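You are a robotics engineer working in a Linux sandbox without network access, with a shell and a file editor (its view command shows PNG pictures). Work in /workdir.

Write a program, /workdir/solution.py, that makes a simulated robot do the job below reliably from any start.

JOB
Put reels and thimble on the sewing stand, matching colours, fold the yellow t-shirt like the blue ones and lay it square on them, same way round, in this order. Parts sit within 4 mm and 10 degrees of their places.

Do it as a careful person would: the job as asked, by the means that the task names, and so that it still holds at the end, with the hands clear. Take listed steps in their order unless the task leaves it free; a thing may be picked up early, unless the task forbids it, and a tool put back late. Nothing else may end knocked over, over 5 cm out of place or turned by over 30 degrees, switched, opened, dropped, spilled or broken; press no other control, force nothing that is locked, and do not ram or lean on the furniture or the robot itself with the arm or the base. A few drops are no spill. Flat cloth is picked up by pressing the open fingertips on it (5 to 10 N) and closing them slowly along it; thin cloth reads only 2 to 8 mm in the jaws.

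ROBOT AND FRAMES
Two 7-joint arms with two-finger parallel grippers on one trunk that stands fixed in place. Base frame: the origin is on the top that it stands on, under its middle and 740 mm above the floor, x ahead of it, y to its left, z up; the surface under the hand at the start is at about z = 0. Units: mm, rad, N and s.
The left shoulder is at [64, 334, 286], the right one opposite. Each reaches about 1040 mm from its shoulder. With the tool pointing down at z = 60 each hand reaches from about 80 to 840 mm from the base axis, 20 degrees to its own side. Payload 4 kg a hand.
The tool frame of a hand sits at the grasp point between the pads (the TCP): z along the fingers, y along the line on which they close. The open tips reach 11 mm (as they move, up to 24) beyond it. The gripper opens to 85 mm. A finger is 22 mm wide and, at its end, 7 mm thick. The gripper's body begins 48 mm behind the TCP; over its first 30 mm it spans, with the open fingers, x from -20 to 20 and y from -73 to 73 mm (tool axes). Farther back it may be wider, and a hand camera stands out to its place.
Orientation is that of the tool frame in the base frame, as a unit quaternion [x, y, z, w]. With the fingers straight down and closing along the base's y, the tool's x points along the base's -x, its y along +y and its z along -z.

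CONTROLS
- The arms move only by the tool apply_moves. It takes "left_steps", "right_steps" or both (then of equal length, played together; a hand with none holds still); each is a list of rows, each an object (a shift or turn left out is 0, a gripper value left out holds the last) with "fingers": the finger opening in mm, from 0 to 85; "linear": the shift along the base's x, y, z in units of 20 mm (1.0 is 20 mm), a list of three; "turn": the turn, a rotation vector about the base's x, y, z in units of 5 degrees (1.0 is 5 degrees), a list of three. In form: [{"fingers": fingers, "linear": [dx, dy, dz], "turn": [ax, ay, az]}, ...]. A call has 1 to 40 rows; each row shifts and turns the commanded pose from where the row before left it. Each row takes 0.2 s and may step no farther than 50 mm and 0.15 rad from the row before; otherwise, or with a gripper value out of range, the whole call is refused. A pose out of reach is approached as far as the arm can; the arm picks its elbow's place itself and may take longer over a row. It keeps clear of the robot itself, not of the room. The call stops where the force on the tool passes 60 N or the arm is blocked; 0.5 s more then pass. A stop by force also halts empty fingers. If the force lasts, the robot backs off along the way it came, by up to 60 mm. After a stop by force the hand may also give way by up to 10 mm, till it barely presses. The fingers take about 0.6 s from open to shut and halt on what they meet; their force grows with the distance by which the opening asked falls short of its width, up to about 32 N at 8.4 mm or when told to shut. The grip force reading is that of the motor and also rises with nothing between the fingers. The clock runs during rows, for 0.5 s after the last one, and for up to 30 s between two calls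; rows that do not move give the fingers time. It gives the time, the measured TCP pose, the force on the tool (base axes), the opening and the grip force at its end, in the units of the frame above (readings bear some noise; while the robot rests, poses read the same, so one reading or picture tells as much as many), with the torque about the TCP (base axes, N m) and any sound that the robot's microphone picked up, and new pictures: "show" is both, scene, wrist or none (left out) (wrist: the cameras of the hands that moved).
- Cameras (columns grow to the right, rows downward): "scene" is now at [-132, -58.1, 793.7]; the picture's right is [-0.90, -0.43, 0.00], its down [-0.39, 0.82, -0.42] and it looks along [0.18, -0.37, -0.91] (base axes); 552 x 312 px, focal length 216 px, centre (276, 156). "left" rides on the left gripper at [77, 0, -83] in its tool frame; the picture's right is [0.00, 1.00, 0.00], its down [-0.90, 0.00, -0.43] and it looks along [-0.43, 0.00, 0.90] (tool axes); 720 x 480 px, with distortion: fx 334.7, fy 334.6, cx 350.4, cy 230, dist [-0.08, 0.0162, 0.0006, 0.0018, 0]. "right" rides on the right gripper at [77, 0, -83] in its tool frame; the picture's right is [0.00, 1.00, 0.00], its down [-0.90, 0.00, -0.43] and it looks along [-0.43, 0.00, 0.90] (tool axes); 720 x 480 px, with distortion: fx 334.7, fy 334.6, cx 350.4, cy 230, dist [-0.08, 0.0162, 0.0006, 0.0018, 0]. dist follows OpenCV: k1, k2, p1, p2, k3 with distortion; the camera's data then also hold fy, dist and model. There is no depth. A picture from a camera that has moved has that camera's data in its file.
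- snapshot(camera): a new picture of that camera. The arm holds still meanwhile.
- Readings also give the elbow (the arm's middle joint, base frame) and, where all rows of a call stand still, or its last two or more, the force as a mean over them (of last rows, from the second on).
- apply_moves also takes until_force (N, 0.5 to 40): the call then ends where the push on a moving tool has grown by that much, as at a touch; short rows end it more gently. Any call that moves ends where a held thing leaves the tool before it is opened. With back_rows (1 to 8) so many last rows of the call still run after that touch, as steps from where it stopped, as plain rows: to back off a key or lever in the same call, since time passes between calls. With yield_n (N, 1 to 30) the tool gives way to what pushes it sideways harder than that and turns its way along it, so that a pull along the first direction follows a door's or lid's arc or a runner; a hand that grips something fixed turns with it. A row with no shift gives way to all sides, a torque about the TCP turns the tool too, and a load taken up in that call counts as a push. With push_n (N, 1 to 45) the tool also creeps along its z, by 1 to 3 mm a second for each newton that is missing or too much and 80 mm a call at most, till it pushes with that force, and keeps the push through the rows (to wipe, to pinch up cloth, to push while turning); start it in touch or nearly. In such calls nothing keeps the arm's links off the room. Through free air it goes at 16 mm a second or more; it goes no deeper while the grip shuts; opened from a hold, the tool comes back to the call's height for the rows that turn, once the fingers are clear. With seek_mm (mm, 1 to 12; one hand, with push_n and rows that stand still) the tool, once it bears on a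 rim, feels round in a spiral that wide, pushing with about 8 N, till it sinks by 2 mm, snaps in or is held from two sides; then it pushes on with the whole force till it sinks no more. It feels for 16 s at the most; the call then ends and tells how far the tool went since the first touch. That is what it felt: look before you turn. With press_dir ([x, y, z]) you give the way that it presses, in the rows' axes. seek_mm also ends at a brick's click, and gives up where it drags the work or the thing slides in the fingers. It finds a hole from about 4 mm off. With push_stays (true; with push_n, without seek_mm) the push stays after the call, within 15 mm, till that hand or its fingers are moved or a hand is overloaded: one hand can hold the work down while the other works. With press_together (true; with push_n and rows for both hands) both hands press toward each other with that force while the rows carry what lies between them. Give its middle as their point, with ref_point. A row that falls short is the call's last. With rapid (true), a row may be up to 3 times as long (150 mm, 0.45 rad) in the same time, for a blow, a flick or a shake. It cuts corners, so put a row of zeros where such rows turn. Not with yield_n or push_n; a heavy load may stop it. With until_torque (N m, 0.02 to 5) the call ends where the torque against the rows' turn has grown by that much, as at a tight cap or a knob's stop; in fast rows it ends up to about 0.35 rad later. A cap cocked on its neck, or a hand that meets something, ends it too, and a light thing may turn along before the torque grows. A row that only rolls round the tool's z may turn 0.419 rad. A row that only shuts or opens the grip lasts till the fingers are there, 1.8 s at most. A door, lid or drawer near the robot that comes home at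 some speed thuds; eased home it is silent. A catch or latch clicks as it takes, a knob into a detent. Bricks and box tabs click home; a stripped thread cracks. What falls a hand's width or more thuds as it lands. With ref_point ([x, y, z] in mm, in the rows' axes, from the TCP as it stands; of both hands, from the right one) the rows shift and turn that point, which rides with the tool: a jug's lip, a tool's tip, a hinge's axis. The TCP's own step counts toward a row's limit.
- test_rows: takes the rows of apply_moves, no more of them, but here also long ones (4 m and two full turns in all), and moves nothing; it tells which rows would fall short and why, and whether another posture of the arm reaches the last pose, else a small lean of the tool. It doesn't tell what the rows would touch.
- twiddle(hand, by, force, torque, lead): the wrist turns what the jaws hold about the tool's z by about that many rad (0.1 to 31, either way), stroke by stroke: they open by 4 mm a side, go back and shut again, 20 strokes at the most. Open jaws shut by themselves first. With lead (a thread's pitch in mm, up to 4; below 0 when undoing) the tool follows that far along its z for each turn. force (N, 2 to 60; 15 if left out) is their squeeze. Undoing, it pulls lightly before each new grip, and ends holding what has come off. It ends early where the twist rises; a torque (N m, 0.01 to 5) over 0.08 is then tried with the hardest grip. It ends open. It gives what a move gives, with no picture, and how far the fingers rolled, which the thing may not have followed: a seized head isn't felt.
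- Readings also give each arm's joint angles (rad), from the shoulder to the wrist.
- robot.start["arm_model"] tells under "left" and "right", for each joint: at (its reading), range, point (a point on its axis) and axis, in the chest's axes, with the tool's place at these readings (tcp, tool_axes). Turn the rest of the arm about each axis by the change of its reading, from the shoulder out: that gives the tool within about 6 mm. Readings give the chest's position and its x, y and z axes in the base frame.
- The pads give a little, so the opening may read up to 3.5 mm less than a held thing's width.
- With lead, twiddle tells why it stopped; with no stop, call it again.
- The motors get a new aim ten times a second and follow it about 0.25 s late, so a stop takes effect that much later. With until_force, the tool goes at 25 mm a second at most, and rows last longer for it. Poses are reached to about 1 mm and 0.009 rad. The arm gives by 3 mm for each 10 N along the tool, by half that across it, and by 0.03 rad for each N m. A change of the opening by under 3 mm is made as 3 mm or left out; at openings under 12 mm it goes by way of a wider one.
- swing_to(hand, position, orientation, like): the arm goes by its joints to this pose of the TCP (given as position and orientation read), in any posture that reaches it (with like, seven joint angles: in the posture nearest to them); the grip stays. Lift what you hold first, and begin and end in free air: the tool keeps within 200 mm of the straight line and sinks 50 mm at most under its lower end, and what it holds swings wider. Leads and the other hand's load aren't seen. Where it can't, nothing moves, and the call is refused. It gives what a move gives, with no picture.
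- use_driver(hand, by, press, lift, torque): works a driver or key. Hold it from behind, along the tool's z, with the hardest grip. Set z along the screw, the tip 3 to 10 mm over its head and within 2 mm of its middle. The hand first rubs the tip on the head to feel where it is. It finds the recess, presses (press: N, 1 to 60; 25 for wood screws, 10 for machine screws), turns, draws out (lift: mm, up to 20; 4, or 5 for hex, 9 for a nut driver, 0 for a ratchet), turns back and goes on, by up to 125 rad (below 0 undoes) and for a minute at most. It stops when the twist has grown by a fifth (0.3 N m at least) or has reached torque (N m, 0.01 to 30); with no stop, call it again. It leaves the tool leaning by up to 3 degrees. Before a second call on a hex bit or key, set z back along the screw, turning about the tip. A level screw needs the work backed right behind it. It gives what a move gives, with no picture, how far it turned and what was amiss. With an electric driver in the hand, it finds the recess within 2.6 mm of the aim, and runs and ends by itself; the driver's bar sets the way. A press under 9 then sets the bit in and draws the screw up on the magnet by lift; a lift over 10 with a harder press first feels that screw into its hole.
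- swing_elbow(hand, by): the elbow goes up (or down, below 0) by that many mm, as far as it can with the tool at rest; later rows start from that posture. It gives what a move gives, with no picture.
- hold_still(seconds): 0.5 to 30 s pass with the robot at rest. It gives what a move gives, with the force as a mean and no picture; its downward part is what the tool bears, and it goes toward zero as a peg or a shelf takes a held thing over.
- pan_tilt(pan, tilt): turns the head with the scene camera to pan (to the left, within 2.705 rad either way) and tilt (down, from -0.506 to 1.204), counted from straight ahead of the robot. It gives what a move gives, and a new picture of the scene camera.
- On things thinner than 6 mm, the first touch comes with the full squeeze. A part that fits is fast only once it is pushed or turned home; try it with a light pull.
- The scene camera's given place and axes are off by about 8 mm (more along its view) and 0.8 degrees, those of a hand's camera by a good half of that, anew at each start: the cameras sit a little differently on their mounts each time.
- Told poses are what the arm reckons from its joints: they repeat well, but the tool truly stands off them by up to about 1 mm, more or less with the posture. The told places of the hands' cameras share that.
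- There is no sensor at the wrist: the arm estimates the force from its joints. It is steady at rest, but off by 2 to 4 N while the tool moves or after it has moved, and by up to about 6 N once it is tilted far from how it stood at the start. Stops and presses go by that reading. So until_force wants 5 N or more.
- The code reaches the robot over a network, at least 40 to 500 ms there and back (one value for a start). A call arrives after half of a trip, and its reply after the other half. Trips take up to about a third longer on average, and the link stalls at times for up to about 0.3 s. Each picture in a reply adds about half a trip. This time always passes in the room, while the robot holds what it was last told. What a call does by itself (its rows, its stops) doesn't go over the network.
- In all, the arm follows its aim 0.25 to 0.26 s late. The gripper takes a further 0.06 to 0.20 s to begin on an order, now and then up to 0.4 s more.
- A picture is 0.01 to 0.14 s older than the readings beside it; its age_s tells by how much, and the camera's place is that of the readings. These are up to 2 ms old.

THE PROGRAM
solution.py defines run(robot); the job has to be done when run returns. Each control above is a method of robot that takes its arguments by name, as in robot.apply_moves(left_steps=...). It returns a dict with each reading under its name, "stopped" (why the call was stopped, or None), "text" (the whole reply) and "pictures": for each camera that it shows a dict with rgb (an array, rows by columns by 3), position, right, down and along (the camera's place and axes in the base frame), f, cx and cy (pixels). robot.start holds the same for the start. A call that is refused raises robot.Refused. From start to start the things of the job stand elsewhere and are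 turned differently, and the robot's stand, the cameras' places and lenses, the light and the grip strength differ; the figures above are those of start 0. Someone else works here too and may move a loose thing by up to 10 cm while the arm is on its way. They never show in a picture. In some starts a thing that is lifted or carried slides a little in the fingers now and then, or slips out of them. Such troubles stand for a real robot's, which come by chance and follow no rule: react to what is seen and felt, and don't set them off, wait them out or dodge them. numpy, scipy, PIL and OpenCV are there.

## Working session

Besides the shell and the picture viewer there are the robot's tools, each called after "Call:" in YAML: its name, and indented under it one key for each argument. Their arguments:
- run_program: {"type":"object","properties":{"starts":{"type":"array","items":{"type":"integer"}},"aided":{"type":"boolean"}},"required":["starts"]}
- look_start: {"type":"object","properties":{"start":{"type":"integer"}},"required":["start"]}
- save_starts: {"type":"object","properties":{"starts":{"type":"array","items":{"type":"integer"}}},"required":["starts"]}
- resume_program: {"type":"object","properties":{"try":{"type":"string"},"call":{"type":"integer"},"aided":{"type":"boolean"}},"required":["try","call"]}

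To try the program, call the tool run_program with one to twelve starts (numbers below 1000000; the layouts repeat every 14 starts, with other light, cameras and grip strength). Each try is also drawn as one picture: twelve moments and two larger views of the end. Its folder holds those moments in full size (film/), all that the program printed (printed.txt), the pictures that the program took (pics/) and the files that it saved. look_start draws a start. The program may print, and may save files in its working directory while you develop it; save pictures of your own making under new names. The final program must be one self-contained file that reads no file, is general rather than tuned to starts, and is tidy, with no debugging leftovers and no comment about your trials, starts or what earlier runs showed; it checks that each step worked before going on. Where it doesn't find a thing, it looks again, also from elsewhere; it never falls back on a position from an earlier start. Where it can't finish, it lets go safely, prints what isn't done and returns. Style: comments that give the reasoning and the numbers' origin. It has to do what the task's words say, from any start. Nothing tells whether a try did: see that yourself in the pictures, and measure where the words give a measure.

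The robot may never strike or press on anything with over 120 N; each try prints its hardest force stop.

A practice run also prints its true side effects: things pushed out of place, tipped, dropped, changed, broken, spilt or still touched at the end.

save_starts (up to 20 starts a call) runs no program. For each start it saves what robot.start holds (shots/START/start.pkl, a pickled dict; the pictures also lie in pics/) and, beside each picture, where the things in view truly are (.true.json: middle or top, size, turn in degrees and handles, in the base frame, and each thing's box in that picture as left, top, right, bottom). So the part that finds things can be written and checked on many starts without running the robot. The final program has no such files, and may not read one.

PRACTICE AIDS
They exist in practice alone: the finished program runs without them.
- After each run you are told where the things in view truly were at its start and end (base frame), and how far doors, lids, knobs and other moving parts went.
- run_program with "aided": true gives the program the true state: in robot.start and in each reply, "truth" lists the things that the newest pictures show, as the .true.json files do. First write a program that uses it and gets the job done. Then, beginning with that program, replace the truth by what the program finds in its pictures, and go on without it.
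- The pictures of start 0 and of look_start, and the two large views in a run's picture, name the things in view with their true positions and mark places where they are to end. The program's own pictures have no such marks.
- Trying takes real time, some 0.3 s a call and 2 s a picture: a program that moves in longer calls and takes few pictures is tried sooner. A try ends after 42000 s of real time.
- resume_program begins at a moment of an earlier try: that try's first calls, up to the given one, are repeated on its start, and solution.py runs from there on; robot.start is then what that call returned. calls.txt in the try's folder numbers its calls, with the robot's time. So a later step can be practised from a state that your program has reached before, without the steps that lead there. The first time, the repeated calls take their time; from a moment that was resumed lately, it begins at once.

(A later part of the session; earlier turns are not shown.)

```bash
cd /workdir; cat src/h_pair.py src/i_shirt.py
```

```text
# ---------------------------------------------------------------- cloth in two hands

# Both hands, as the ends of a line: they are `half` mm to either side of (x, y, z) and face along
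# `angle`, with the wrists leaning ahead by `lean` and the left hand `rise` mm above the middle.
Line = namedtuple("Line", "x y z angle half lean rise", defaults=(0, 0))
LEVEL = (25, 1, 3)      # firmness that keeps both fingertips equally high
LOOSE = (1, 1, 3)


def ends(lines, hand):
    x, y, z, angle, half, _, rise = np.moveaxis(np.asarray(lines, float), -1, 0)
    return np.stack([x, y, z], -1) + SIDE[hand] * np.stack([-half * np.sin(angle), half * np.cos(angle), rise], -1)


def line_through(left, right):
    across = (left - right) / 2
    return Line(*(left + right) / 2, wrap(bearing(across) - np.pi / 2), norm(across[:2]), 0, across[2])


def laid_out(lines, poses):
    """Lines that are given in a shirt's frame, for the shirt at one pose or at many."""
    lines, poses = np.asarray(lines, float), np.asarray(poses, float)
    result = lines + np.zeros(poses.shape[:-1] + (1, 1))
    result[..., :3], result[..., 3] = placed(lines[:, :3], poses), wrap(lines[:, 3] + poses[..., 2:])
    return result


class Pair:
    """Pinches cloth and carries it in both hands."""

    def __init__(self, scene):
        self.body, self.table = scene.body, scene.table
        self.yaws = dict.fromkeys(HANDS, 0.0)   # where each hand's camera is, counted from the line's angle

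    def line(self):
        return line_through(*(self.body.position(h, BITE) for h in HANDS))

    def holds(self, hand):
        return 0.6 < self.body.opening(hand) < 22

    def keys(self, lines, yaws=None, opening=None):
        """Waypoints for carrying cloth or, with an opening, for pinching it."""
        ways = {h: [] for h in HANDS}
        for line in lines:
            # Aloft, hands that are one behind the other lean to their own sides, so that the forearms do not cross.
            ahead = unit(sum(unit(at(line) - at(arm.shoulder)) for arm in self.body.arm.values()))
            spread = max(85 - line[4] * toward(line[3]) @ ahead, 0) / 310 * np.clip(line[2] / 150 - 0.7, 0, 1)
            for h, yaw in (yaws or self.yaws).items():
                R = turn(ahead, -SIDE[h] * spread) @ turn(UP, line[3]) @ turn(Y, line[5]) @ leaning(yaw)
                ways[h].append(Key(ends(line, h), R, opening, LEVEL if opening else LOOSE, BITE, bool(opening)))
        return ways

    def cleared(self, line, room):
        """The line moved ahead till the hands have that room from their shoulders, and the cloth 11 cm less from mast and feet."""
        line, posts = vec(*line), np.array(self.body.room.fixed)[:, None, :2]
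        while (norm(np.linspace(ends(line, "left"), ends(line, "right"), 7)[:, :2] - posts).min() < room - 110
               or any(norm(at(ends(line, h) - arm.shoulder)) < room for h, arm in self.body.arm.items())):
            line[0] += 10
        return line

    def sweep(self, first, last):
        """Lines from one to another, bowed out so that hands and hanging cloth pass in front of mast and feet."""
        first, last = vec(*first), vec(*last)
        count = int(max(abs(last[3] - first[3]) / 0.5, norm(last[:2] - first[:2]) / 110)) + 1
        return [self.cleared(line, 300) for line in np.linspace(first, last, count + 1)[1:-1]] + [last]

    # ---- planning

    def awkward(self, lines):
        """A quick measure of how hard some lines are to reach, good enough to rank thousands of sites."""
        cost = (np.maximum(np.abs(lines[..., 1]) - 300, 0) / 130) ** 2  # far aside, the next stage is out of reach
        for hand, arm in self.body.arm.items():
            points = ends(lines, hand)
            near, far = norm(points[..., :2] - arm.shoulder[:2]), norm(points + 150 * UP - arm.shoulder)
            cost += (np.maximum(290 - near, 0) / 120) ** 4 + (np.maximum(far - 700, 0) / 230) ** 4
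            cost += (np.maximum(80 - self.body.room.gap(points + 90 * UP), 0) / 30) ** 2
            cost += (np.maximum(35 - self.body.room.gap(points), 0) / 10) ** 2
            cost += (np.maximum(130 - points[..., 0], 0) / 30) ** 2  # in front of mast and feet
            cost += 6 * sum(norm(points - p) < 50 for p in self.body.missed[hand])
        return cost.sum(-1)

    def sites(self, path, shape):
        """For each of a few directions, the best place at which to lay cloth along a path, as (cost, pose).
        The rows of `shape` give, for some y of the path's frame: the cloth's half width, by how much it may
        overlap other things, and which share of an overhang at the front edge is forgiven."""
        along, *columns = np.transpose(shape)
        across, ys = combinations(np.linspace(-1, 1, 9), np.linspace(along[0], along[-1], 6)).T
        halves, spares, droop = (np.interp(ys, along, column) for column in columns)
        cloth = np.stack([across * halves, ys, 0 * ys], 1)
        # Sagging cloth may brush the pile, but not what could tip; the stretched edge would drag anything along.
        down = np.linspace(path[0], path[-1], 5)
        *swept, taut = np.linspace(ends(down, "left"), ends(down, "right"), 9, axis=1)
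        swept = np.array(swept)[:, ::2] * [(1, 1, sag) for sag in (0.7, 0.3, 0.15, 0.3, 0.7)]
        floor, gap = Plan([], self.table.middle, 900, cell=10.0, z=10.0), self.body.room.gap
        free = np.float32(np.minimum(gap(floor.points), self.table.inside(floor.points) + self.table.RIM))
        for angle in np.linspace(-0.7, 0.7, 7):
            poses = self.table.spots(15, [angle - path[-1].angle], margin=-10)
            poses = poses[poses[:, 0] > 100]
            points = placed(cloth, poses)
            points[..., 0] -= droop * np.maximum(points[..., 0] - self.table.edges[1, 0], 0)
            gaps = sample(free, floor.cells(points)) + spares
            costs = ((np.maximum(20 - gaps, 0) / 15) ** 2 + (np.maximum(80 - gaps, 0) / 200) ** 2).sum(1)
            costs += ((np.maximum(30 - gap(placed(swept, poses), "pile"), 0) / 12) ** 2).sum((1, 2))
            costs += 15 * (gap(placed(taut, poses)).min(1) < 12)
            costs += self.awkward(laid_out([*path, 0.75 * down[-1] + 0.25 * down[-2]], poses))
            yield costs.min(), poses[costs.argmin()]

    def route(self, take, middle, start):
        """Lines that peel cloth up toward its middle and carry it, hanging, to where its laying starts."""
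        take, start = Line(*take), Line(*start)
        x, y = (middle[:2] + take[:2]) / 2
        # With one hand behind the other, the near one would rise into the other's forearm: they turn aside.
        inward = abs(np.sin(take.angle)) * (np.clip(y, -200, 200) - y)
        top = start._replace(x=max(x, take.x), y=y + inward, z=start.z + 25, angle=np.clip(take.angle, -1, 1))
        low, top = self.cleared(top._replace(x=x, y=y + inward / 2, z=take.z + 130), 170), self.cleared(top, 230)
        return [low, top, *self.sweep(top, start)]

    def plan(self, folds, middle, bound=np.inf, twist=np.pi / 2):
        """The easiest way to make one of some folds, each a line to pinch and lines to lay: (cost, yaws, *fold).
        The fingers close at the angle `twist` to the line."""
        options = []
        for take, lay in folds:
            for yaws in combinations(*[(twist, twist - np.pi)] * 2):
                yaws = dict(zip(HANDS, yaws))
                grips, keys = self.keys([take], yaws, 30), self.keys([*self.route(take, middle, lay[0]), *lay[1::2]], yaws)
                ways = {h: grips[h] + keys[h] for h in HANDS}
                options.append((self.body.effort(grips), ways, yaws, take, lay))
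        best = (bound,)
        for _, ways, *fold in sorted(options, key=lambda option: option[0]):
            best = cheapest([best, (self.body.effort(ways, best[0]), *fold)])
        return best

    # ---- moving

    def pinch(self, grips, press=0.5, least=None):
        """Sets the open fingertips on cloth that lies at each key's height, and shuts them.  Their lowest corner
        aims `press` mm under that height; the arm gives 1 mm to 3 N.  A hand may have a `least` width to catch."""
        body, hands = self.body, list(grips)
        for heights, deeper in (((110, 40), press), ((40,), press + 2)):
            body.move({h: [grips[h]._replace(p=grips[h].p + z * UP) for z in heights] for h in hands})
            rows = {}
            for h in hands:
                depth = body.position(h, TIP - deeper)[2] - 11 * abs(body.axes(h)[2, 0]) - grips[h].p[2]
                rises = [-0.4 * depth] * 2 + [-0.1 * depth] * 2 + [0.05] * 6 + [5] * 2
                rows[h] = [{"linear": [0, 0, float(rise) / 20], "fingers": grips[h].fingers * (k < 5)} for k, rise in enumerate(rises)]
            body.play(rows)
            hands = [h for h in hands if not self.holds(h) or body.opening(h) < (least or {}).get(h, 1.8)]
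            if not hands:
                return
        if not all(self.holds(h) for h in grips):
            self.let_go(grips)
            raise Trouble("the fingers shut on nothing")

    def take(self, line, opening, **how):
        """Pinches with both hands at the ends of a line."""
        if min(self.body.room.gap(ends(line, h)) for h in HANDS) < 10:
            raise Trouble("the shirt lies on something")
        here, grips = self.line(), {h: keys[0] for h, keys in self.keys([line], opening=opening).items()}
        way = self.sweep(here._replace(half=max(here.half, 150)), line._replace(z=line.z + 200, half=max(line.half, 150)))
        self.body.move({h: [key._replace(p=ends(over, h), firm=LOOSE) for over in way[len(way) // 2 - 1:]]
                        for h, key in grips.items()})
        self.pinch(grips, **how)

    def carry(self, lines, step=45.0):
        if not all(self.holds(h) for h in HANDS):
            raise Trouble("the shirt has slipped out of a hand")
        self.body.move(self.keys(lines), step)

    def held_back(self, lines, hand, back):
        """The lines, with one hand set back wherever it will have to lean its fingers ahead.  A doubled edge is stiff:
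        it leaves the fingers straight on for about 6 cm, and would touch down that much too far ahead."""
        postures = {h: self.body.joints(h) for h in HANDS}
        for line, *keys in zip(lines, *self.keys(lines).values()):
            postures = self.body.postures(postures, dict(zip(HANDS, keys)))[0]
            ahead = max(-self.body.arm[hand].pose(postures[hand])[1][:, 2] @ back, 0)
            yield line_through(*(ends(line, h) + (h == hand) * 60 * ahead * back for h in HANDS))._replace(half=line[4])

    def lay(self, lines):
        """Lays the hanging cloth down along some lines, and leaves it."""
        PEEK('hang')
        self.carry(lines, 28)
        PEEK('laid')
        self.let_go(HANDS)
        here = self.line()
        if abs(here.angle) > 0.8:
            # One behind the other, neither hand could leave by itself.
            way = self.sweep(here._replace(z=200, half=max(here.half, 120)), Line(max(here.x, 300), here.y, 300, 0, 150))
            self.body.move({h: [Key(ends(line, h), DOWN, None, LOOSE, BITE) for line in way[len(way) // 2 - 1:]] for h in HANDS})

    def let_go(self, hands, opening=30):
        self.body.grip(hands, opening)
        self.body.shift({h: 30 * UP - 50 * self.body.axes(h)[:, 2] for h in hands}, step=28)


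# ---------------------------------------------------------------- folding

# Where the folds are pinched.  A pinch gathers up some cloth, so they lie a little off the blue shirts' sizes.
WAIST = 218.0       # from the hem
SIDE_FOLD = 85.0    # from the middle of the neck


class Folding:
    """Spreads the yellow shirt, folds its hem under, and folds its sides under while laying it on the pile.

    Every stage is a pinch with both hands, a lift and a lay; what comes next is decided anew from pictures.
    """

    def __init__(self, scene):
        self.scene, self.body, self.pair = scene, scene.body, Pair(scene)
        self.brink = scene.table.edges[1, 0] + Table.RIM - 5   # where cloth begins to bend over the front edge
        self.spots, self.pile, self.home, self.lane = scene.cloth, None, None, None
        self.stale = 0      # grows with each stage and mishap since the shirt was last taken up as a heap
        self.leeway = 0

    # ---- looking

    def roughly(self, name):
        """Where the pile or the shirt is thought to be.  The note is used up: if it was wrong, the top is searched."""
        if name not in self.spots:
            self.scene.note_cloth(self.scene.survey())
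        self.body.room.things.pop("shirt", None)
        if name not in self.spots:
            raise Trouble(f"the {name} is not to be seen")
        return at(self.spots.pop(name))

    def view_pile(self, spot, kind):
        """The top shirt's outline, at the height where its rounded sides are widest.  The yellow
        one stands highest at its lower edge, so the camera goes nearly over that edge."""
        z, slant, sides = (PILE_HEIGHT + 14, 0.18, [self.pile[2] - np.pi / 2]) if kind == YELLOW else (PILE_HEIGHT - 4, 0, YAWS)
        return Patch([self.scene.look_at(at(spot, z), slant, 430, sides, (0.27, 0.27))], spot, kind, z)

    def find_pile(self, kind=BLUE):
        """Measures the pile's pose from its outline, which it gives too.  Being nearly square, a pile that has
        been nudged fits as well a quarter turn off, so it is looked for near its known turn."""
        spot, yaws = self.roughly("pile"), (0, 2 * np.pi) if self.pile is None else self.pile[2] + vec(-0.7, 0.7)
        for _ in range(2):
            patch = self.view_pile(spot, kind)
            pose, score = patch.matches(lambda *trial: patch.fit(FOLDED, *trial), 14 if kind == YELLOW else 4, yaws)[0]
            log('   PILE', pose * (1, 1, 57.3), round(score, 2))
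            if score > 0.3 and norm(at(patch.middle - spot)) < 50:
                self.note_pile(pose)
                return patch
            spot = patch.middle
        raise Trouble("the pile's outline is not clear")

    def note_pile(self, pose):
        spots = placed(combinations((-62, 0, 62), (-25, -78, -132, -185), [0]), pose)
        self.pile, self.spots["pile"] = pose, spots.mean(0)
        self.body.room.things["pile"] = [(x, y, 38, PILE_HEIGHT + 3) for x, y, _ in spots]

    def look(self):
        for _ in range(3):
            spot = self.roughly("shirt")
            patch = Patch(self.scene.overlook(spot), spot, YELLOW, brink=self.brink)
            self.spots["shirt"] = patch.middle
            if norm(patch.middle - spot) < 70:
                break
        hanging = patch.rim[patch.rim[:, 0] > self.brink + 8]
        if len(hanging) > 40:
            outside = self.scene.look_at(vec(self.brink + Plan.BEND, hanging[:, 1].mean(), -40), 0.85, 330, [0])
            patch = Patch(patch.views + [outside], spot, YELLOW, brink=self.brink)
        return patch

    # ---- the pile

    def stroke(self, middle, shift):
< truncated lines 269-356 >
...        + np.minimum(self.scene.table.inside(spots), 0))
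        # A thick bunch from the middle of a tight heap would hang too short; then it is taken nearer to its edge.
        for depth, thickest in ((55, 10), (26, 22)):
            spot = spots[np.argmax(ease - np.abs(np.minimum(patch.depth(spots), 55) - depth))]
            hand, key = self.approach([(h, at(spot, 50 if body.room.gap(spot) > 30 else 115)) for h in HANDS], min(45, depth + 6))
            body.move({hand: key})
            body.shift({hand: -key.p[2] * UP}, step=5, until_force=12)
            body.grip([hand], 0)
            if self.pair.holds(hand) and body.opening(hand) < thickest:
                return self.trail(hand, 330)
            self.pair.let_go([hand])
        raise Trouble("the fingers shut on nothing")

    def in_lane(self, hand, way, others, ahead=50, fingers=85):
        """Waypoints over the lane for the hand that holds the shirt and for the other, from (toward its side, z)."""
        return {h: [Key(at(self.lane + x * X + SIDE[hand] * along * Y, z), DOWN, opening, LOOSE, BITE) for along, z in rows]
                for h, rows, x, opening in ((hand, way, 0, None), (OTHER[hand], others, ahead, fingers))}

    def trail(self, hand, length):
        """Lets the shirt hang from one hand and draws it along the lane; the other hand takes its far end."""
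        body, other = self.body, OTHER[hand]
        self.spots["shirt"] = self.lane
        if body.position(hand)[2] < 200 and norm(at(body.position(hand) - self.lane) * (3, 1, 0)) > 330:
            body.move({hand: Key(at(body.position(hand), 260), None, None, LOOSE)})  # or it would sweep over other things
        body.move(self.in_lane(hand, [(40, max(length - 170, 240))], [(-200, 240)], 25, None))
        # It does no harm if the other arm's elbow stops the hand a little short of the highest point.
        body.play(body.rows(self.in_lane(hand, [(-200, length + 30)], [(-450, 330)])))
        way, others = [(40, length - 110), (270, 170)], [(-300, 280), (-120, 220)]
        for _ in range(4):
            reply = body.move(self.in_lane(hand, way, others), show="wrist")
            points = Patch([self.scene.eyes.view(other, reply["pictures"][other])], self.lane, YELLOW).inner(0)
            away = norm(points - at(body.position(hand))) * ((points - body.position(hand))[:, 1] * SIDE[hand] < 0)
            end = at(points[away > away.max() - 8].mean(0))
            inward = unit(at(body.position(hand) - end))
            if body.room.gap(end) > 35:     # room for the fingers, and for the lower blue shirt, which may stand out by 1 cm
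                self.pair.pinch({other: Key(end + 5 * inward, leaning(bearing(inward) - SIDE[hand] * np.pi / 2), 30, LEVEL, BITE)})
                return other
            way, others = [(270, way[-1][1] + 60)], others[-1:]     # rising, the hand draws the end on
        raise Trouble("the shirt's end does not come free")

    def aloft(self, half):
        return Line(*self.lane[:2], 355, 0, half)

    def stretch(self):
        """Pulls the hands apart till the cloth between them is taut; gives its length."""
        self.body.shift({h: SIDE[h] * max(280 - self.pair.line().half, 1) * Y for h in HANDS}, step=4, until_force=6)
        log('   LENGTH', round(2 * self.pair.line().half))
        return 2 * self.pair.line().half

    def spread(self, hand):
        """From one corner, takes the farthest other one too and lays the shirt down between them.  That is mostly
        its diagonal, which shows collar and sleeves, or the line from cuff to cuff."""
        self.pair.yaws = dict.fromkeys(HANDS, 0.0)
        self.trail(hand, 500)
        self.pair.carry([self.aloft(self.pair.line().half - 5)])
        self.stretch()
        self.draw_in(cuffs=False)

    def spread_from(self, spots):
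        hand, key = self.approach(spots, 30)
        self.pair.pinch({hand: key})
        self.spread(hand)

    def beds(self, half, cuffs):
        """Ways to lay the stretched shirt down toward the robot, as (cost, lines)."""
        # Where the top is narrow, a hem may hang over its edge; collar and sleeves must not, so the rest is heaped.
        for height in (25, 68) if cuffs else (25, 68, 105):
            way = ((-400, 385) if cuffs else (-370, 345), (-275, 237), (0, height), (0, min(height, 68)))
            path = [Line(0, y, z, -np.pi / 2, half - 12) for y, z in way]
            shape = ([(-350, 160, 0, 0.9), (-200, 160, 0, 0.9), (-135, 160, -10, 0), (10, 235, 25, 0)] if cuffs
                     else [(height - 310, 140, 15, 0), (-60, 240, 10, 0), (10, 250, 10, 0)])
            yield from ((cost + height / 20, laid_out(path, site)) for cost, site in self.pair.sites(path, shape))

    def draw_in(self, cuffs):
        pair, options = self.pair, list(self.beds(self.pair.line().half, cuffs))
        best = (np.inf, None)
        for cost, lines in sorted(options, key=lambda option: option[0]):
            best = cheapest([best, (cost + self.body.effort(pair.keys(lines[:3]), best[0] - cost), lines)])
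        lines = best[1]
        log('   SITE', vec(*[o[0] for o in options]), round(best[0], 1), lines[-2])
        self.spots["shirt"] = at(0.38 * lines[0] + 0.62 * lines[-1])
        pair.carry(pair.sweep(pair.line(), lines[0]))
        pair.lay(lines[1:])

    def flatten(self, patch, pose, face):
        """Hung from its sleeves and drawn in, the shirt lies flat; front up, if its right sleeve is in the right hand."""
        def sleeves(x, y):
            return {h: p for h in HANDS if (p := patch.on_sleeve(pose, (face * SIDE[h] * x, y), self.free)) is not None}

        # Held at the cuffs, the shoulders would flop over as far as the chest; so it is held halfway along the sleeves.
        pair, fold, grips, cuffs = self.pair, None, sleeves(212, -28), sleeves(290, -70)
        if not grips:
            raise Trouble("neither sleeve lies free")
        log('   CUFFS', face, {h: np.int_(seen_from(p, pose))[:2].tolist() for h, p in grips.items()})
        take = line_through(*grips.values()) if len(grips) == 2 else None
        if take and take.half > 145 and abs(take.angle) < 2.2:
            cost, *fold = pair.plan([(vec(*take), np.array([self.aloft(take.half - 5)]))], patch.middle, 6 + 2 * self.stale, twist=0)
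            log('   CHOSEN', round(cost, 1), round(take.angle, 2))
        if not fold:
            # The arms would have to cross.  Hung from the tip of one sleeve, though, the shirt offers its other side.
            reach = {h: norm(p - at(pose)) for h, p in cuffs.items()}
            return self.spread_from([(h, p) for h, p in cuffs.items() if reach[h] > max(reach.values()) - 20])
        pair.yaws = fold[0]
        pair.take(take, 30)
        pair.carry(pair.route(take, patch.middle, fold[2][0]))
        return self.draw_in(cuffs=True) if self.stretch() > 320 else self.spread("left")

    # ---- folding

    def lift(self, middle, yaws, take, lines, **how):
        """Pinches the shirt for a fold and brings it to the first of the fold's lines; gives the others."""
        self.pair.yaws = yaws
        self.pair.take(Line(*take), **how)
        self.spots["shirt"] = at(0.33 * lines[0] + 0.67 * lines[-1])
        self.pair.carry(self.pair.route(take, middle, lines[0]))
        return lines[1:]

    def halve(self, pose, corners):
        """Lifts the flat shirt across its middle and lays it down with the hem half under the collar half."""
        order = 1 if np.sin(pose[2]) < 0 else -1
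        take = laid_out([line_through(*(corners + WAIST * Y)[::order])], pose)[0]
        # Hem and neck touch down together, and are drawn on by 3 cm so that they lie straight.
        way = ((WAIST + 44, WAIST + 14), (WAIST - 25, WAIST - 40), (0, 22))
        path = [Line(0, y, z, order * np.pi / 2, take[4] - 2) for y, z in way]
        middle, best = placed((0, WAIST, 0), pose), (np.inf,)
        shape = [(-12, 160, 20, 0), (60, 215, 10, 0), (180, 175, 0, 0), (WAIST, 100, 0, 0)]
        for cost, site in sorted(self.pair.sites(path, shape), key=lambda option: option[0]):
            lines = laid_out(path, site)
            if abs(site[1]) < 160:
                # Wrists keep 30 cm from their shoulders; between the arms' feet they meet unless they lean ahead.
                lines[:, 5] = np.clip(1.1 - lines[:, 0] / 300, 0, 0.85)
            effort, *fold = self.pair.plan([(take, lines)], middle, best[0] - cost)
            if fold:
                neck = vec(*placed((0, FOLD_LENGTH, 0), site)[:2], site[2])
                after = self.plan_sides(neck, lambda x: -FOLD_LENGTH, best[0] - cost - effort)[0]
                best = cheapest([best, (cost + effort + after, fold)])
                log('   OPTION', site * (1, 1, 57.3), vec(cost, effort, after))
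        log('   CHOSEN', round(best[0], 1), vec(*best[1][0].values()), best[1][2][-1][[0, 1, 3]])
        self.pair.lay(self.lift(middle, *best[1], opening=30))

    def plan_sides(self, pose, bottom_at, bound=np.inf):
        """A plan to lift the halved shirt along the line of one side fold and lay it on the pile, both sides under."""
        # The hanging side lands on the pile and is laid out as far as its other edge; from there the hands
        # come back over it.  (x, z) of that way, where x points to the pinched side:
        way = [(152, 360), (92, 272), (-26, 258), (-97, 187), (-43, 135), (14, 78), (52, 52), (68, 22)]
        folds = []
        for side, order in combinations((1, -1), (1, -1)):
            bottom = bottom_at(side * SIDE_FOLD)
            target = vec(*placed((0, -(bottom + FOLD_LENGTH) / 2 + 3, 0), self.pile)[:2], self.pile[2])

            def line(x, z):
                return line_through(*[vec(side * x, y, z) for y in (min(-34, 383 + 2 * bottom), bottom + 16)][::int(order)])

            lines = laid_out([line(x, PILE_HEIGHT + z) for x, z in way], target)
            lines[:-1, 4] -= 2
            folds.append((laid_out([line(SIDE_FOLD, 0)], pose)[0], lines))
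        return self.pair.plan(folds, placed((0, -110, 0), pose), bound)

    def finish(self, patch, pose):
        cost, *fold = self.plan_sides(pose, lambda x: patch.span(pose, [x])[1][0])
        log('   CHOSEN', round(cost, 1), vec(*fold[0].values()), fold[1][[0, 1, 3]], fold[2][-1][[0, 1, 3]])
        # The hand at the shoulder has to catch the hem under it too; two layers read up to 3.6 mm, four more.
        shoulder = min(HANDS, key=lambda h: norm(ends(fold[1], h) - at(pose)))
        lines = self.lift(placed((0, -110, 0), pose), *fold, opening=46, press=3.5, least={shoulder: 3.8})
        self.pair.lay([*self.pair.held_back(lines[:4], OTHER[shoulder], unit(at(lines[0] - lines[1]))), *lines[4:]])

    def pat(self):
        """Presses the springy side folds flat with the open fingertips."""
        body, spots = self.body, placed(combinations((-66, 66), (-150, -60), [PILE_HEIGHT + 63]), self.pile)
        options = [[Key(spot, leaning(self.pile[2] + yaw), 60, LEVEL, finger_reach(60)) for spot in spots] for yaw in (0, np.pi)]
        _, hand, keys = cheapest((sum(grip_cost(body, h, key) for key in keys), h, keys) for h in HANDS for keys in options)
        body.make_way(hand, keys)
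        body.travel(hand, keys[0]._replace(p=keys[0].p + 50 * UP))
        for key in keys:
            body.move({hand: key})
            body.shift({hand: -66 * UP}, step=5, until_force=12)
            # The fingers spring open as they leave the cloth, which the robot may take for a loss and stop.
            body.persist(lambda: body.shift({hand: (key.p - body.position(hand, key.reach))[2] * UP}, step=22))

    # ---- the whole

    def neat(self, bare, leeway):
        """Whether the shirt lies on the pile as asked."""
        patch = self.body.persist(lambda: self.view_pile(placed((0, -FOLD_LENGTH / 2, 0), self.pile), YELLOW))
        self.spots["shirt"], flaws = patch.middle, patch.flaws(self.pile, bare)
        log('   NEAT', {k: round(float(v), 2) for k, v in flaws.items()})
        return max(flaws.values()) < 1 + leeway

    def advance(self):
        """Takes the shirt one stage on from how it lies; tells whether it is done."""
        if self.lane is None:
            self.prepare()
        patch = self.look()
        self.stale += 1
        promising = patch.area > 55000 and self.stale < 13  # halved, the shirt covers 75000 square mm; less is a heap
        if promising and (pose := patch.halved()) is not None:
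            bare = self.find_pile()
            self.finish(patch, pose)
            # With each fold, a little more of the margin for measuring is given up, down to the job's own limits.
            self.stale, self.leeway = 13, min(self.leeway + 0.05, 0.25)
            if not self.neat(bare, self.leeway + 0.2):    # patting mends that much
                return False
            self.body.persist(self.pat)
            return self.neat(bare, self.leeway)
        pose, face = patch.collar() if promising else (None, 0)
        if promising and face >= 0 and (waist := patch.waist()):
            self.halve(*waist)
        elif not promising or self.stale > 9:
            self.stale = 0
            self.spread(self.grab(patch))
        elif face:
            self.flatten(patch, pose, face)
        else:
            self.spread_from(patch.corners(self.free))
        return False

    def put_down(self):
        """Lowers the shirt, if it hangs, onto the lane and lets go.  Only one hand keeps it, so it cannot be torn,
        and that hand first lifts it by its whole length, so that no part of it stays over an edge."""
        body = self.body
        keeps = sorted((h for h in HANDS if self.pair.holds(h) and body.position(h)[2] > 80), key=lambda h: h in body.jammed)[:1]
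        with suppress(Trouble):
            body.grip([h for h in HANDS if h not in keeps], 30)
            for hand in keeps:
                self.spots["shirt"] = self.lane
                body.jammed.discard(hand)   # mostly it is free once the other arm has gone
                body.persist(lambda: body.move(self.in_lane(hand, [(0, 520), (150, 70)], [(-330, 300)] * 2)))
        with suppress(Trouble):
            self.pair.let_go(HANDS)

    def run(self):
        """Tells whether the shirt ends folded on the pile."""
        for _ in range(60):     # from a heap to a finished fold it takes about seven stages
            try:
                self.body.unjam()
                if self.advance():
                    return True
            except Trouble as trouble:
                log('   TROUBLE', trouble)
                self.stale += 2
                self.put_down()
        return False

    def restore(self, covered):
        """Slides the pile back to where it was found; tells whether it is there, within the 5 cm that the job allows."""
        if self.home is None:
            return True
        self.body.persist(lambda: self.push(self.home, YELLOW if covered else BLUE))
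        return norm(placed((0, -FOLD_LENGTH / 2, 0), self.pile) - self.home) < 50
```

```bash
cd /workdir; cat src/g_outline.py src/y_run.py src/z_dev.py
```

```text
# ---------------------------------------------------------------- seeing the shirts

# A shirt's frame has its origin at the back of the neck, x across and y toward the collar.
# All sizes are measured in pictures.  Outlines run clockwise.
SHIRT_LENGTH, SHIRT_HALF = 405.0, 158.0     # from the neck to the hem, and to the side
FOLD_LENGTH, FOLD_HALF = 201.0, 89.0        # the same for a folded blue shirt


def mirrored(*half):
    """An outline from the points on its side of positive x."""
    half = np.array([at(p) for p in half])
    return np.vstack([half[::-1] * (-1, 1, 1), half])


COLLAR = mirrored((0.5, 1), (30, 4), (52, 11), (62, 2), (FOLD_HALF, -10))
FOLDED = np.vstack([COLLAR, -mirrored((FOLD_HALF, FOLD_LENGTH), (FOLD_HALF, 25))])
SLEEVE = np.array([at(p) for p in ((FOLD_HALF, -10), (150, -37), (252, -96), (202, -176), (165, -169), (167, -240))])


class Patch:
    """The largest piece of cloth of one colour, as it looks from above."""

    def __init__(self, views, middle, kind, z=4.0, brink=np.inf):
        self.views, self.plan = views, Plan(views, middle, 400, z=z, brink=brink)
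        mask = self.plan.patch(self.plan.kinds & kind > 0)
        self.area = mask.sum() * self.plan.cell ** 2
        if self.area < 4000:
            raise Trouble("a shirt is not to be seen")
        cells = np.where(mask, ndimage.distance_transform_edt(mask) - 0.5, 0.5 - ndimage.distance_transform_edt(~mask))
        self.depths = np.float32(cells * self.plan.cell)
        self.rim = self.plan.contour(mask)
        self.middle = (self.rim.min(0) + self.rim.max(0)) / 2

    def depth(self, points):
        """How far inside the outline points are."""
        return sample(self.depths, self.plan.cells(points))

    def inner(self, depth):
        return self.plan.points[self.depths > depth]

    def fit(self, corners, poses, slack):
        """Which share of an edge lies within about `slack` mm of the outline, and runs along it."""
        points, along = outline(corners, 7, closed=False)
        inner, outer = (self.depth(placed(points + d * np.cross(along, UP), poses)) for d in (3, -3))
        return (np.exp(-((inner + outer) / 2 / slack) ** 2) * np.clip((inner - outer) / 6, 0, 1) ** 2).mean(-1)

    def matches(self, score, slack, yaws=(0, 2 * np.pi)):
        """The frames, with their origins on the outline, that score best, and their scores; the best comes first."""
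        poses = np.array([(*p[:2], yaw) for p in self.rim[::len(self.rim) // 300 + 1] for yaw in np.arange(*yaws, 0.08)])
        seeds = peaks(poses, score(poses, 1.8 * slack), -1, 25)[:6]
        return sorted((climb(lambda trials: score(trials, slack), seed, (7, 7, 0.08)) for seed in seeds), key=lambda fit: -fit[1])

    def collar(self, yaws=(0, 2 * np.pi)):
        """The shirt's frame, and the face that shows there: 1 is the front, -1 the back, 0 no collar."""
        def score(poses, slack):
            # The collar's ends stand out like two horns, which chance edges lack.
            horns = (self.depth(placed(mirrored((51, 5)), poses)).min(-1)
                     - self.depth(placed(mirrored((15, 5), (69, 5)), poses)).max(-1))
            sleeves = [[self.fit((edge * (side, 1, 1))[::side], poses, 2.2 * slack)
                        for edge in (SLEEVE[:3], SLEEVE[2:4], SLEEVE[3:])] for side in (1, -1)]
            return self.fit(COLLAR, poses, slack) + 0.05 * np.clip(horns, -2, 6) + np.cbrt(np.prod(sleeves, 1)).max(0)

        fits = self.matches(score, 4, yaws)
        lines = [self.neckline(pose)[0] if value > 0.55 else 0 for pose, value in fits]
        log('   COLLAR', *[f'{p * (1, 1, 57.3)} {v:.2f} {n:.3f};' for (p, v), n in zip(fits, lines) if v > 0.55 or v == fits[0][1]])
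        if max(lines) > 0.025:
            return fits[np.argmax(lines)][0], 1
        # Chance edges score up to 0.86.
        return fits[0][0], int(fits[0][1] > 0.87) * (1 if lines[0] > 0.009 else -1)

    def neckline(self, pose, play=6):
        """How dark the best U-shaped line under the neck is (0.04 on a smooth front, 0.004 at most on the back),
        and the x of its middle, which is looked for within `play` mm."""
        points = placed(np.dstack([*np.meshgrid(np.arange(-100, 101), np.arange(20, -91, -1)), np.full((111, 201), self.plan.z)]), pose)
        view, = nearest_views(self.views[:2], points.mean((0, 1)))    # a third view is a slanting one
        light = cv2.GaussianBlur(sample(view.colour, view.project(points))[..., 2], (0, 0), 1.0)
        sag, skew, half, power = combinations(np.arange(42, 68, 1.5), np.arange(-12, 13, 3), (57, 61, 65), (2.2, 2.7, 3.3)).T[..., None]
        t = np.linspace(-0.88, 0.88, 45)
        curves = np.stack([100 + t * half + skew * (1 - t * t), 20 + sag * (1 - np.abs(t) ** power)], -1)
        across = unit(np.gradient(curves, axis=1))[..., ::-1] * (-4, 4)

        def darkness(lines):
            valley = np.minimum(sample(light, lines + across), sample(light, lines - across)) - sample(light, lines)
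            return np.clip(valley, -0.06, 0.06).mean(1).max()

        return max((darkness(curves + (x, 0)), x) for x in np.arange(-play, play + 1, 1.5))

    def span(self, pose, xs):
        """The y of the upper and of the lower edge at each x of a shirt's frame."""
        ys = np.arange(450.0, -450, -1)
        inside = self.depth(placed(combinations(xs, ys, [0]).reshape(len(xs), -1, 3), pose)) > 0
        return ys[inside.argmax(1)], ys[-1 - inside[:, ::-1].argmax(1)]

    def edging(self):
        """Points just inside the outline, where a pinch catches the edge."""
        return self.plan.points[np.abs(self.depths - 9.5) < 1.5] * (1, 1, 0)

    def on_sleeve(self, pose, aim, free):
        """The free point of a sleeve's edge next to an aim in the shirt's frame; None if there is none beyond the shoulder."""
        points = self.edging()
        x, y, _ = seen_from(points, pose).T
        ways = np.where((np.sign(aim[0]) * x > 135) & (y > -190) & free(points), np.hypot(x - aim[0], y - aim[1]), np.inf)
        return points[ways.argmin()] if np.isfinite(ways).any() else None

    def corners(self, free):
        """For each hand, a free corner to spread the shirt from.  Where the hem shows, that is its end on the hand's
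        side, since one cuff would only lead to the other again.  Otherwise it is a guess at a cuff: a sharp corner
        7 to 14 cm from a notch like the armpit.  Laid down, sleeves point ahead."""
        def filled(spots, blur):
            return sample(cv2.GaussianBlur(np.float32(self.depths > 0), (0, 0), blur / self.plan.cell), self.plan.cells(spots))

        points, rim, (hem, value) = self.edging(), self.rim[::3], self.far_end(180)
        notch = (filled(rim, 20) * (np.abs(norm(points[:, None] - rim) - 105) < 35)).max(1)
        scores = {h: -norm(points - placed((SIDE[h] * SHIRT_HALF, 0, 0), hem)) / 100 if value > 0.5
                  else notch - 2 * filled(points, 55) + points[:, 0] / 2000 for h in HANDS}
        return [(h, points[np.argmax(score + 5 * free(points))]) for h, score in scores.items()]

    def far_end(self, length):
        """The frame of the body's end that faces away from the robot, from so much of both sides, and its score."""
        edge = -mirrored((SHIRT_HALF, 0), (SHIRT_HALF, -length))
        return self.matches(lambda *trial: np.cbrt(np.prod([self.fit(edge[k:k + 2], *trial) for k in range(3)], 0)), 9, (0.7, 2.5))[0]

    def waist(self):
        """If the body lies flat: the hem's frame, and in it the hem's two ends, set 20 mm in."""
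        pose, value = self.far_end(180)
        log('   HEM', pose * (1, 1, 57.3), round(value, 2), self.area)
        # The shoulders lie flopped over.  With cloth up to 302 mm from the hem, the neck stays beyond the waist's pinch.
        if value < 0.55 or self.depth(placed(combinations((-115, 0, 115), (25, 120, 215, 302), [0]), pose)).min() < 0:
            return None
        spots = []
        for side in (-1, 1):
            hem, edge = self.depth(placed([[(side * 130, 12, 0)] * 5, [(side * 140, y, 0) for y in range(150, 200, 10)]], pose))
            spots.append((side * (140 + np.median(edge) - 20), 12 - hem[0], 0))
        return pose, np.array(spots)

    def halved(self):
        """The shirt's frame, if it lies front up with a straight fold at the right length from the neck."""
        xs, (pose, value) = np.arange(-120, 121, 10), self.far_end(30)
        slope, offset = np.polyfit(xs, self.span(pose, xs)[1], 1)
        pose = vec(*placed((0, offset, 0), pose)[:2], pose[2] + slope)
        tops, fold = self.span(pose, xs)
        length = tops[np.abs(xs) < 25].min()
        if np.abs(fold).max() > 10 or not 190 < length < 223:
            log('   HALVED', round(value, 2), length, np.abs(fold).max())
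            return None
        # The hem may peep out a little beyond the neck.
        darkness, x = max(self.neckline(vec(*placed((0, length - peep, 0), pose)[:2], pose[2]), 24) for peep in (0, 8))
        log('   HALVED', round(value, 2), length, np.abs(fold).max(), round(darkness, 3), x)
        return vec(*placed((x, length, 0), pose)[:2], pose[2]) if darkness * value > 0.016 else None

    def flaws(self, pile, bare):
        """By how much the outline misses each rule for a neat fold on the pile, as a share of what is allowed.
        `bare` is the pile before it was covered; blue that now shows beyond both outlines has been pushed there."""
        rim = seen_from(self.rim, pile)[:, :2]
        off = rim - rim.mean(0)
        edges = np.array([[np.median(rim[sign * off[:, k] > np.abs(off[:, 1 - k]), k]) for k in (0, 1)] for sign in (-1, 1)])
        errors = edges - ((-FOLD_HALF, -FOLD_LENGTH), (FOLD_HALF, 2))
        necks = placed(combinations([edges[:, 0].mean()], edges[1, 1] + (-16, -8, 0), [0]), pile)
        lines = [self.neckline(vec(*neck[:2], pile[2]), 15)[0] for neck in necks]
        pushed = (self.plan.kinds == BLUE) & (np.maximum(self.depths, bare.depth(self.plan.points)) < -12)
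        log('   EDGES', errors.ravel(), np.abs(edges - (rim.min(0), rim.max(0))).ravel(), np.array(lines) * 1000)
        # The job allows 25 mm and, for what sticks out, 15 mm; a fifth is kept for the error of measuring.
        # The blue shirts' rounded sides leave their size open by 0 to 10 mm more, which narrows that window to 5 +- 16.
        return {"edges": np.abs(errors).max() / 20, "size": np.abs(errors[1] - errors[0] - 5).max() / 16,
                "sticking out": np.abs(edges - (rim.min(0), rim.max(0) - (0, 10))).max() / 12,
                "corners": (1 - self.area / np.prod(edges[1] - edges[0])) / 0.07, "collar": 0.018 / max(*lines, 1e-3),
                "pile moved": pushed.sum() * self.plan.cell ** 2 / FOLD_LENGTH / (25 - 12)}


# ---------------------------------------------------------------- the job

def run(robot):
    scene = Scene(robot)
    parts, folded, restored = [*THREADS, "thimble"], False, True
    try:
        sewing = Sewing(scene, scene.body.persist(scene.explore))
        parts = sewing.run()
        if sewing.stand:
            scene.body.room.things["stand"] = [(*sewing.stand.middle[:2], 72, 80)]  # cloth keeps a wider berth than fingers
        folding = Folding(scene)
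        folded, restored = folding.run(), False
        restored = folding.restore(folded)
        parts = sewing.run(doubt=True)  # the shirt may have brushed the stand
    except Trouble as trouble:
        print("Stopped:", trouble)
    if parts:
        print("Not on the stand:", ", ".join(name if name == "thimble" else name + " reel" for name in parts))
    if not folded:
        print("The yellow t-shirt does not lie folded on the pile.")
    if not restored:
        print("The pile is not back where it was.")


# ================= development only
import os, time, json, builtins, pickle, traceback
np.set_printoptions(precision=1, suppress=True, linewidth=160)
_LOG = []
def log(*a):
    if not os.path.exists('.link'): return builtins.print(*a)
    if not _LOG: _LOG.append(open('log.txt', 'w'))
    builtins.print(*a, file=_LOG[0], flush=True)
T0 = time.time(); LIMIT = [1e9]
class TimeUp(BaseException): pass
class Spy:
    def __init__(s, robot):
        s._r = robot; s.start = robot.start; s.Refused = robot.Refused; s.n = 0; s.k = 0; s.truth = {}; s.t = robot.start.get('time_s', 0); s.tag = ''; s.st = {}; s.extra = {}
        if 'left_position' not in s.start: s.start = dict(s.start, **{k: v for k, v in robot.hold_still(seconds=0.5).items() if k != 'pictures'})
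        if 'arm_model' not in s.start: s.start = dict(s.start, arm_model=ARM_MODEL)
        s.note(s.start); globals()['SPY'] = s
    def note(s, r):
        s.st.update({k: v for k, v in r.items() if k.startswith(('left_', 'right_', 'head'))})
        for t in r.get('truth', []):
            if t['name'] == 'folded blue t-shirt' and t['centre'][2] < 20: continue
            s.truth[t['name']] = t
    def shirt(s):
        t = s.truth.get('yellow t-shirt')
        if t: log('   SHIRT', np.int_(t['own_corners']).tolist(), np.int_(t['neck']).tolist(), t['lies_open'], t['top_z'])
        return t
    def __getattr__(s, name):
        def f(**kw):
            t = time.time(); s.n += 1
            if t - T0 > LIMIT[0]: raise TimeUp()
            try: r = getattr(s._r, name)(**kw)
            except s.Refused as e:
                log(f'#{s.n} {name} REFUSED', e); raise
            s.note(r); who = [f.name for f in traceback.extract_stack()[:-1] if f.name not in ('call', 'play', 'move', 'shift', 'grip', 'snap', 'travel', 'look', '<listcomp>', '<dictcomp>', '<lambda>')][-1]
            hs = [h for h in HANDS if h + '_steps' in kw or kw.get('hand') == h]
            extra = [l[:170] for l in r['text'].split('\n') if not l.startswith(('time_s', 'left_', 'right_', 'chest', 'head', 'taken', 'stopped')) and 'joints allow' not in l]
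            if 'time_s' in r:
                n = len(kw.get(hs[0] + '_steps', [])) if hs else ''
                log(f"#{s.n} {who}{'' if name == 'apply_moves' else ':' + name} {n} t{r['time_s']:.0f} +{r['time_s'] - s.t:.1f} r{time.time() - t:.0f}",
                    *[f"{h[0]}:{np.round(r[h + '_position']).astype(int).tolist()} w{r[h + '_grip_width']} F{r[h + '_ft_force']} q{np.round(r[h + '_joint angles'], 1).tolist()}".replace(', ', ',') for h in hs],
                    (r['stopped'] or '').replace('the force on the tool changed by as much as was asked', 'TOUCH').split('; the commanded')[0][:150], extra or '')
                s.t = r['time_s']
            for cam, pic in r['pictures'].items():
                s.k += 1; nm = f'v{s.k:03d}_{cam}_{s.tag or who}'
                cv2.imwrite(nm + '.png', pic['rgb'][..., ::-1]); log(f'#{s.n} pic', nm)
                json.dump(dict(cam={k: (v.tolist() if hasattr(v, 'tolist') else v) for k, v in pic.items() if k != 'rgb'}, truth=s.truth, call=s.n, st=s.st, **s.extra, **({'fix': {h: EYES.fix[h].tolist() for h in HANDS}} if 'EYES' in globals() else {})), open(nm + '.json', 'w'))
            return r
        return f
ARM_MODEL = {'left': {'at': [0.83671, 0.64839, 0.11659, 0.72867, -0.07138, 1.76732, 2.38377], 'range': [[-3.05433, 3.05433], [-2.19911, 2.19911], [-3.05433, 3.05433], [0.03491, 2.53073], [-3.05433, 3.05433], [-2.04204, 2.04204], [-3.05433, 3.05433]], 'point': [[60.0, 330.0, -128.3], [64.0, 333.6, 0.0], [153.8, 243.5, 167.7], [234.6, 144.5, 335.0], [378.8, -0.6, 375.2], [454.2, -72.2, 395.9], [454.1, -72.3, 228.4]], 'axis': [[0.0, 0.0, -1.0], [0.7425, 0.6699, 0.0], [0.4045, -0.4484, 0.7971], [0.6754, 0.7341, 0.0702], [0.7124, -0.6741, 0.1952], [0.6872, 0.7264, 0.0002], [0.0001, 0.0002, -1.0]], 'slides': [False, False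, False, False, False, False, False], 'tcp': [454.1, -72.2, 86.4], 'tool_axes': [[-1.0, -0.0001, -0.0001], [-0.0001, 1.0, 0.0002], [0.0001, 0.0002, -1.0]]}, 'right': {'at': [-1.35577, 0.4105, 0.31556, 1.40848, -0.12531, 1.34355, -1.46398], 'range': [[-3.05433, 3.05433], [-2.19911, 2.19911], [-3.05433, 3.05433], [0.03491, 2.53073], [-3.05433, 3.05433], [-2.04204, 2.04204], [-3.05433, 3.05433]], 'point': [[60.0, -330.0, -128.3], [54.7, -331.1, 0.0], [66.4, -414.5, 192.9], [90.6, -497.0, 385.1], [75.7, -699.4, 337.1], [65.1, -802.1, 313.2], [64.9, -801.9, 145.7]], 'axis': [[0.0, 0.0, 1.0], [0.977, 0.2133, 0.0], [-0.0851, 0.3899, -0.9169], [0.9895, -0.0752, -0.1238], [0.1019, 0.9688, 0.2261], [0.9946, -0.1041, -0.0022], [0.0021, -0.001, 1.0]], 'slides': [False, False, False, False, False, False, False], 'tcp': [64.6, -801.8, 3.7], 'tool_axes': [[-1.0, -0.0025, 0.0021], [-0.0025, 1.0, 0.001], [-0.0021, 0.001, -1.0]]}}
def PEEK(tag):
    if os.path.exists('.link'):
        old, SPY.tag = SPY.tag, tag; SPY.snapshot(camera='scene'); SPY.tag = old; SPY.shirt()
```

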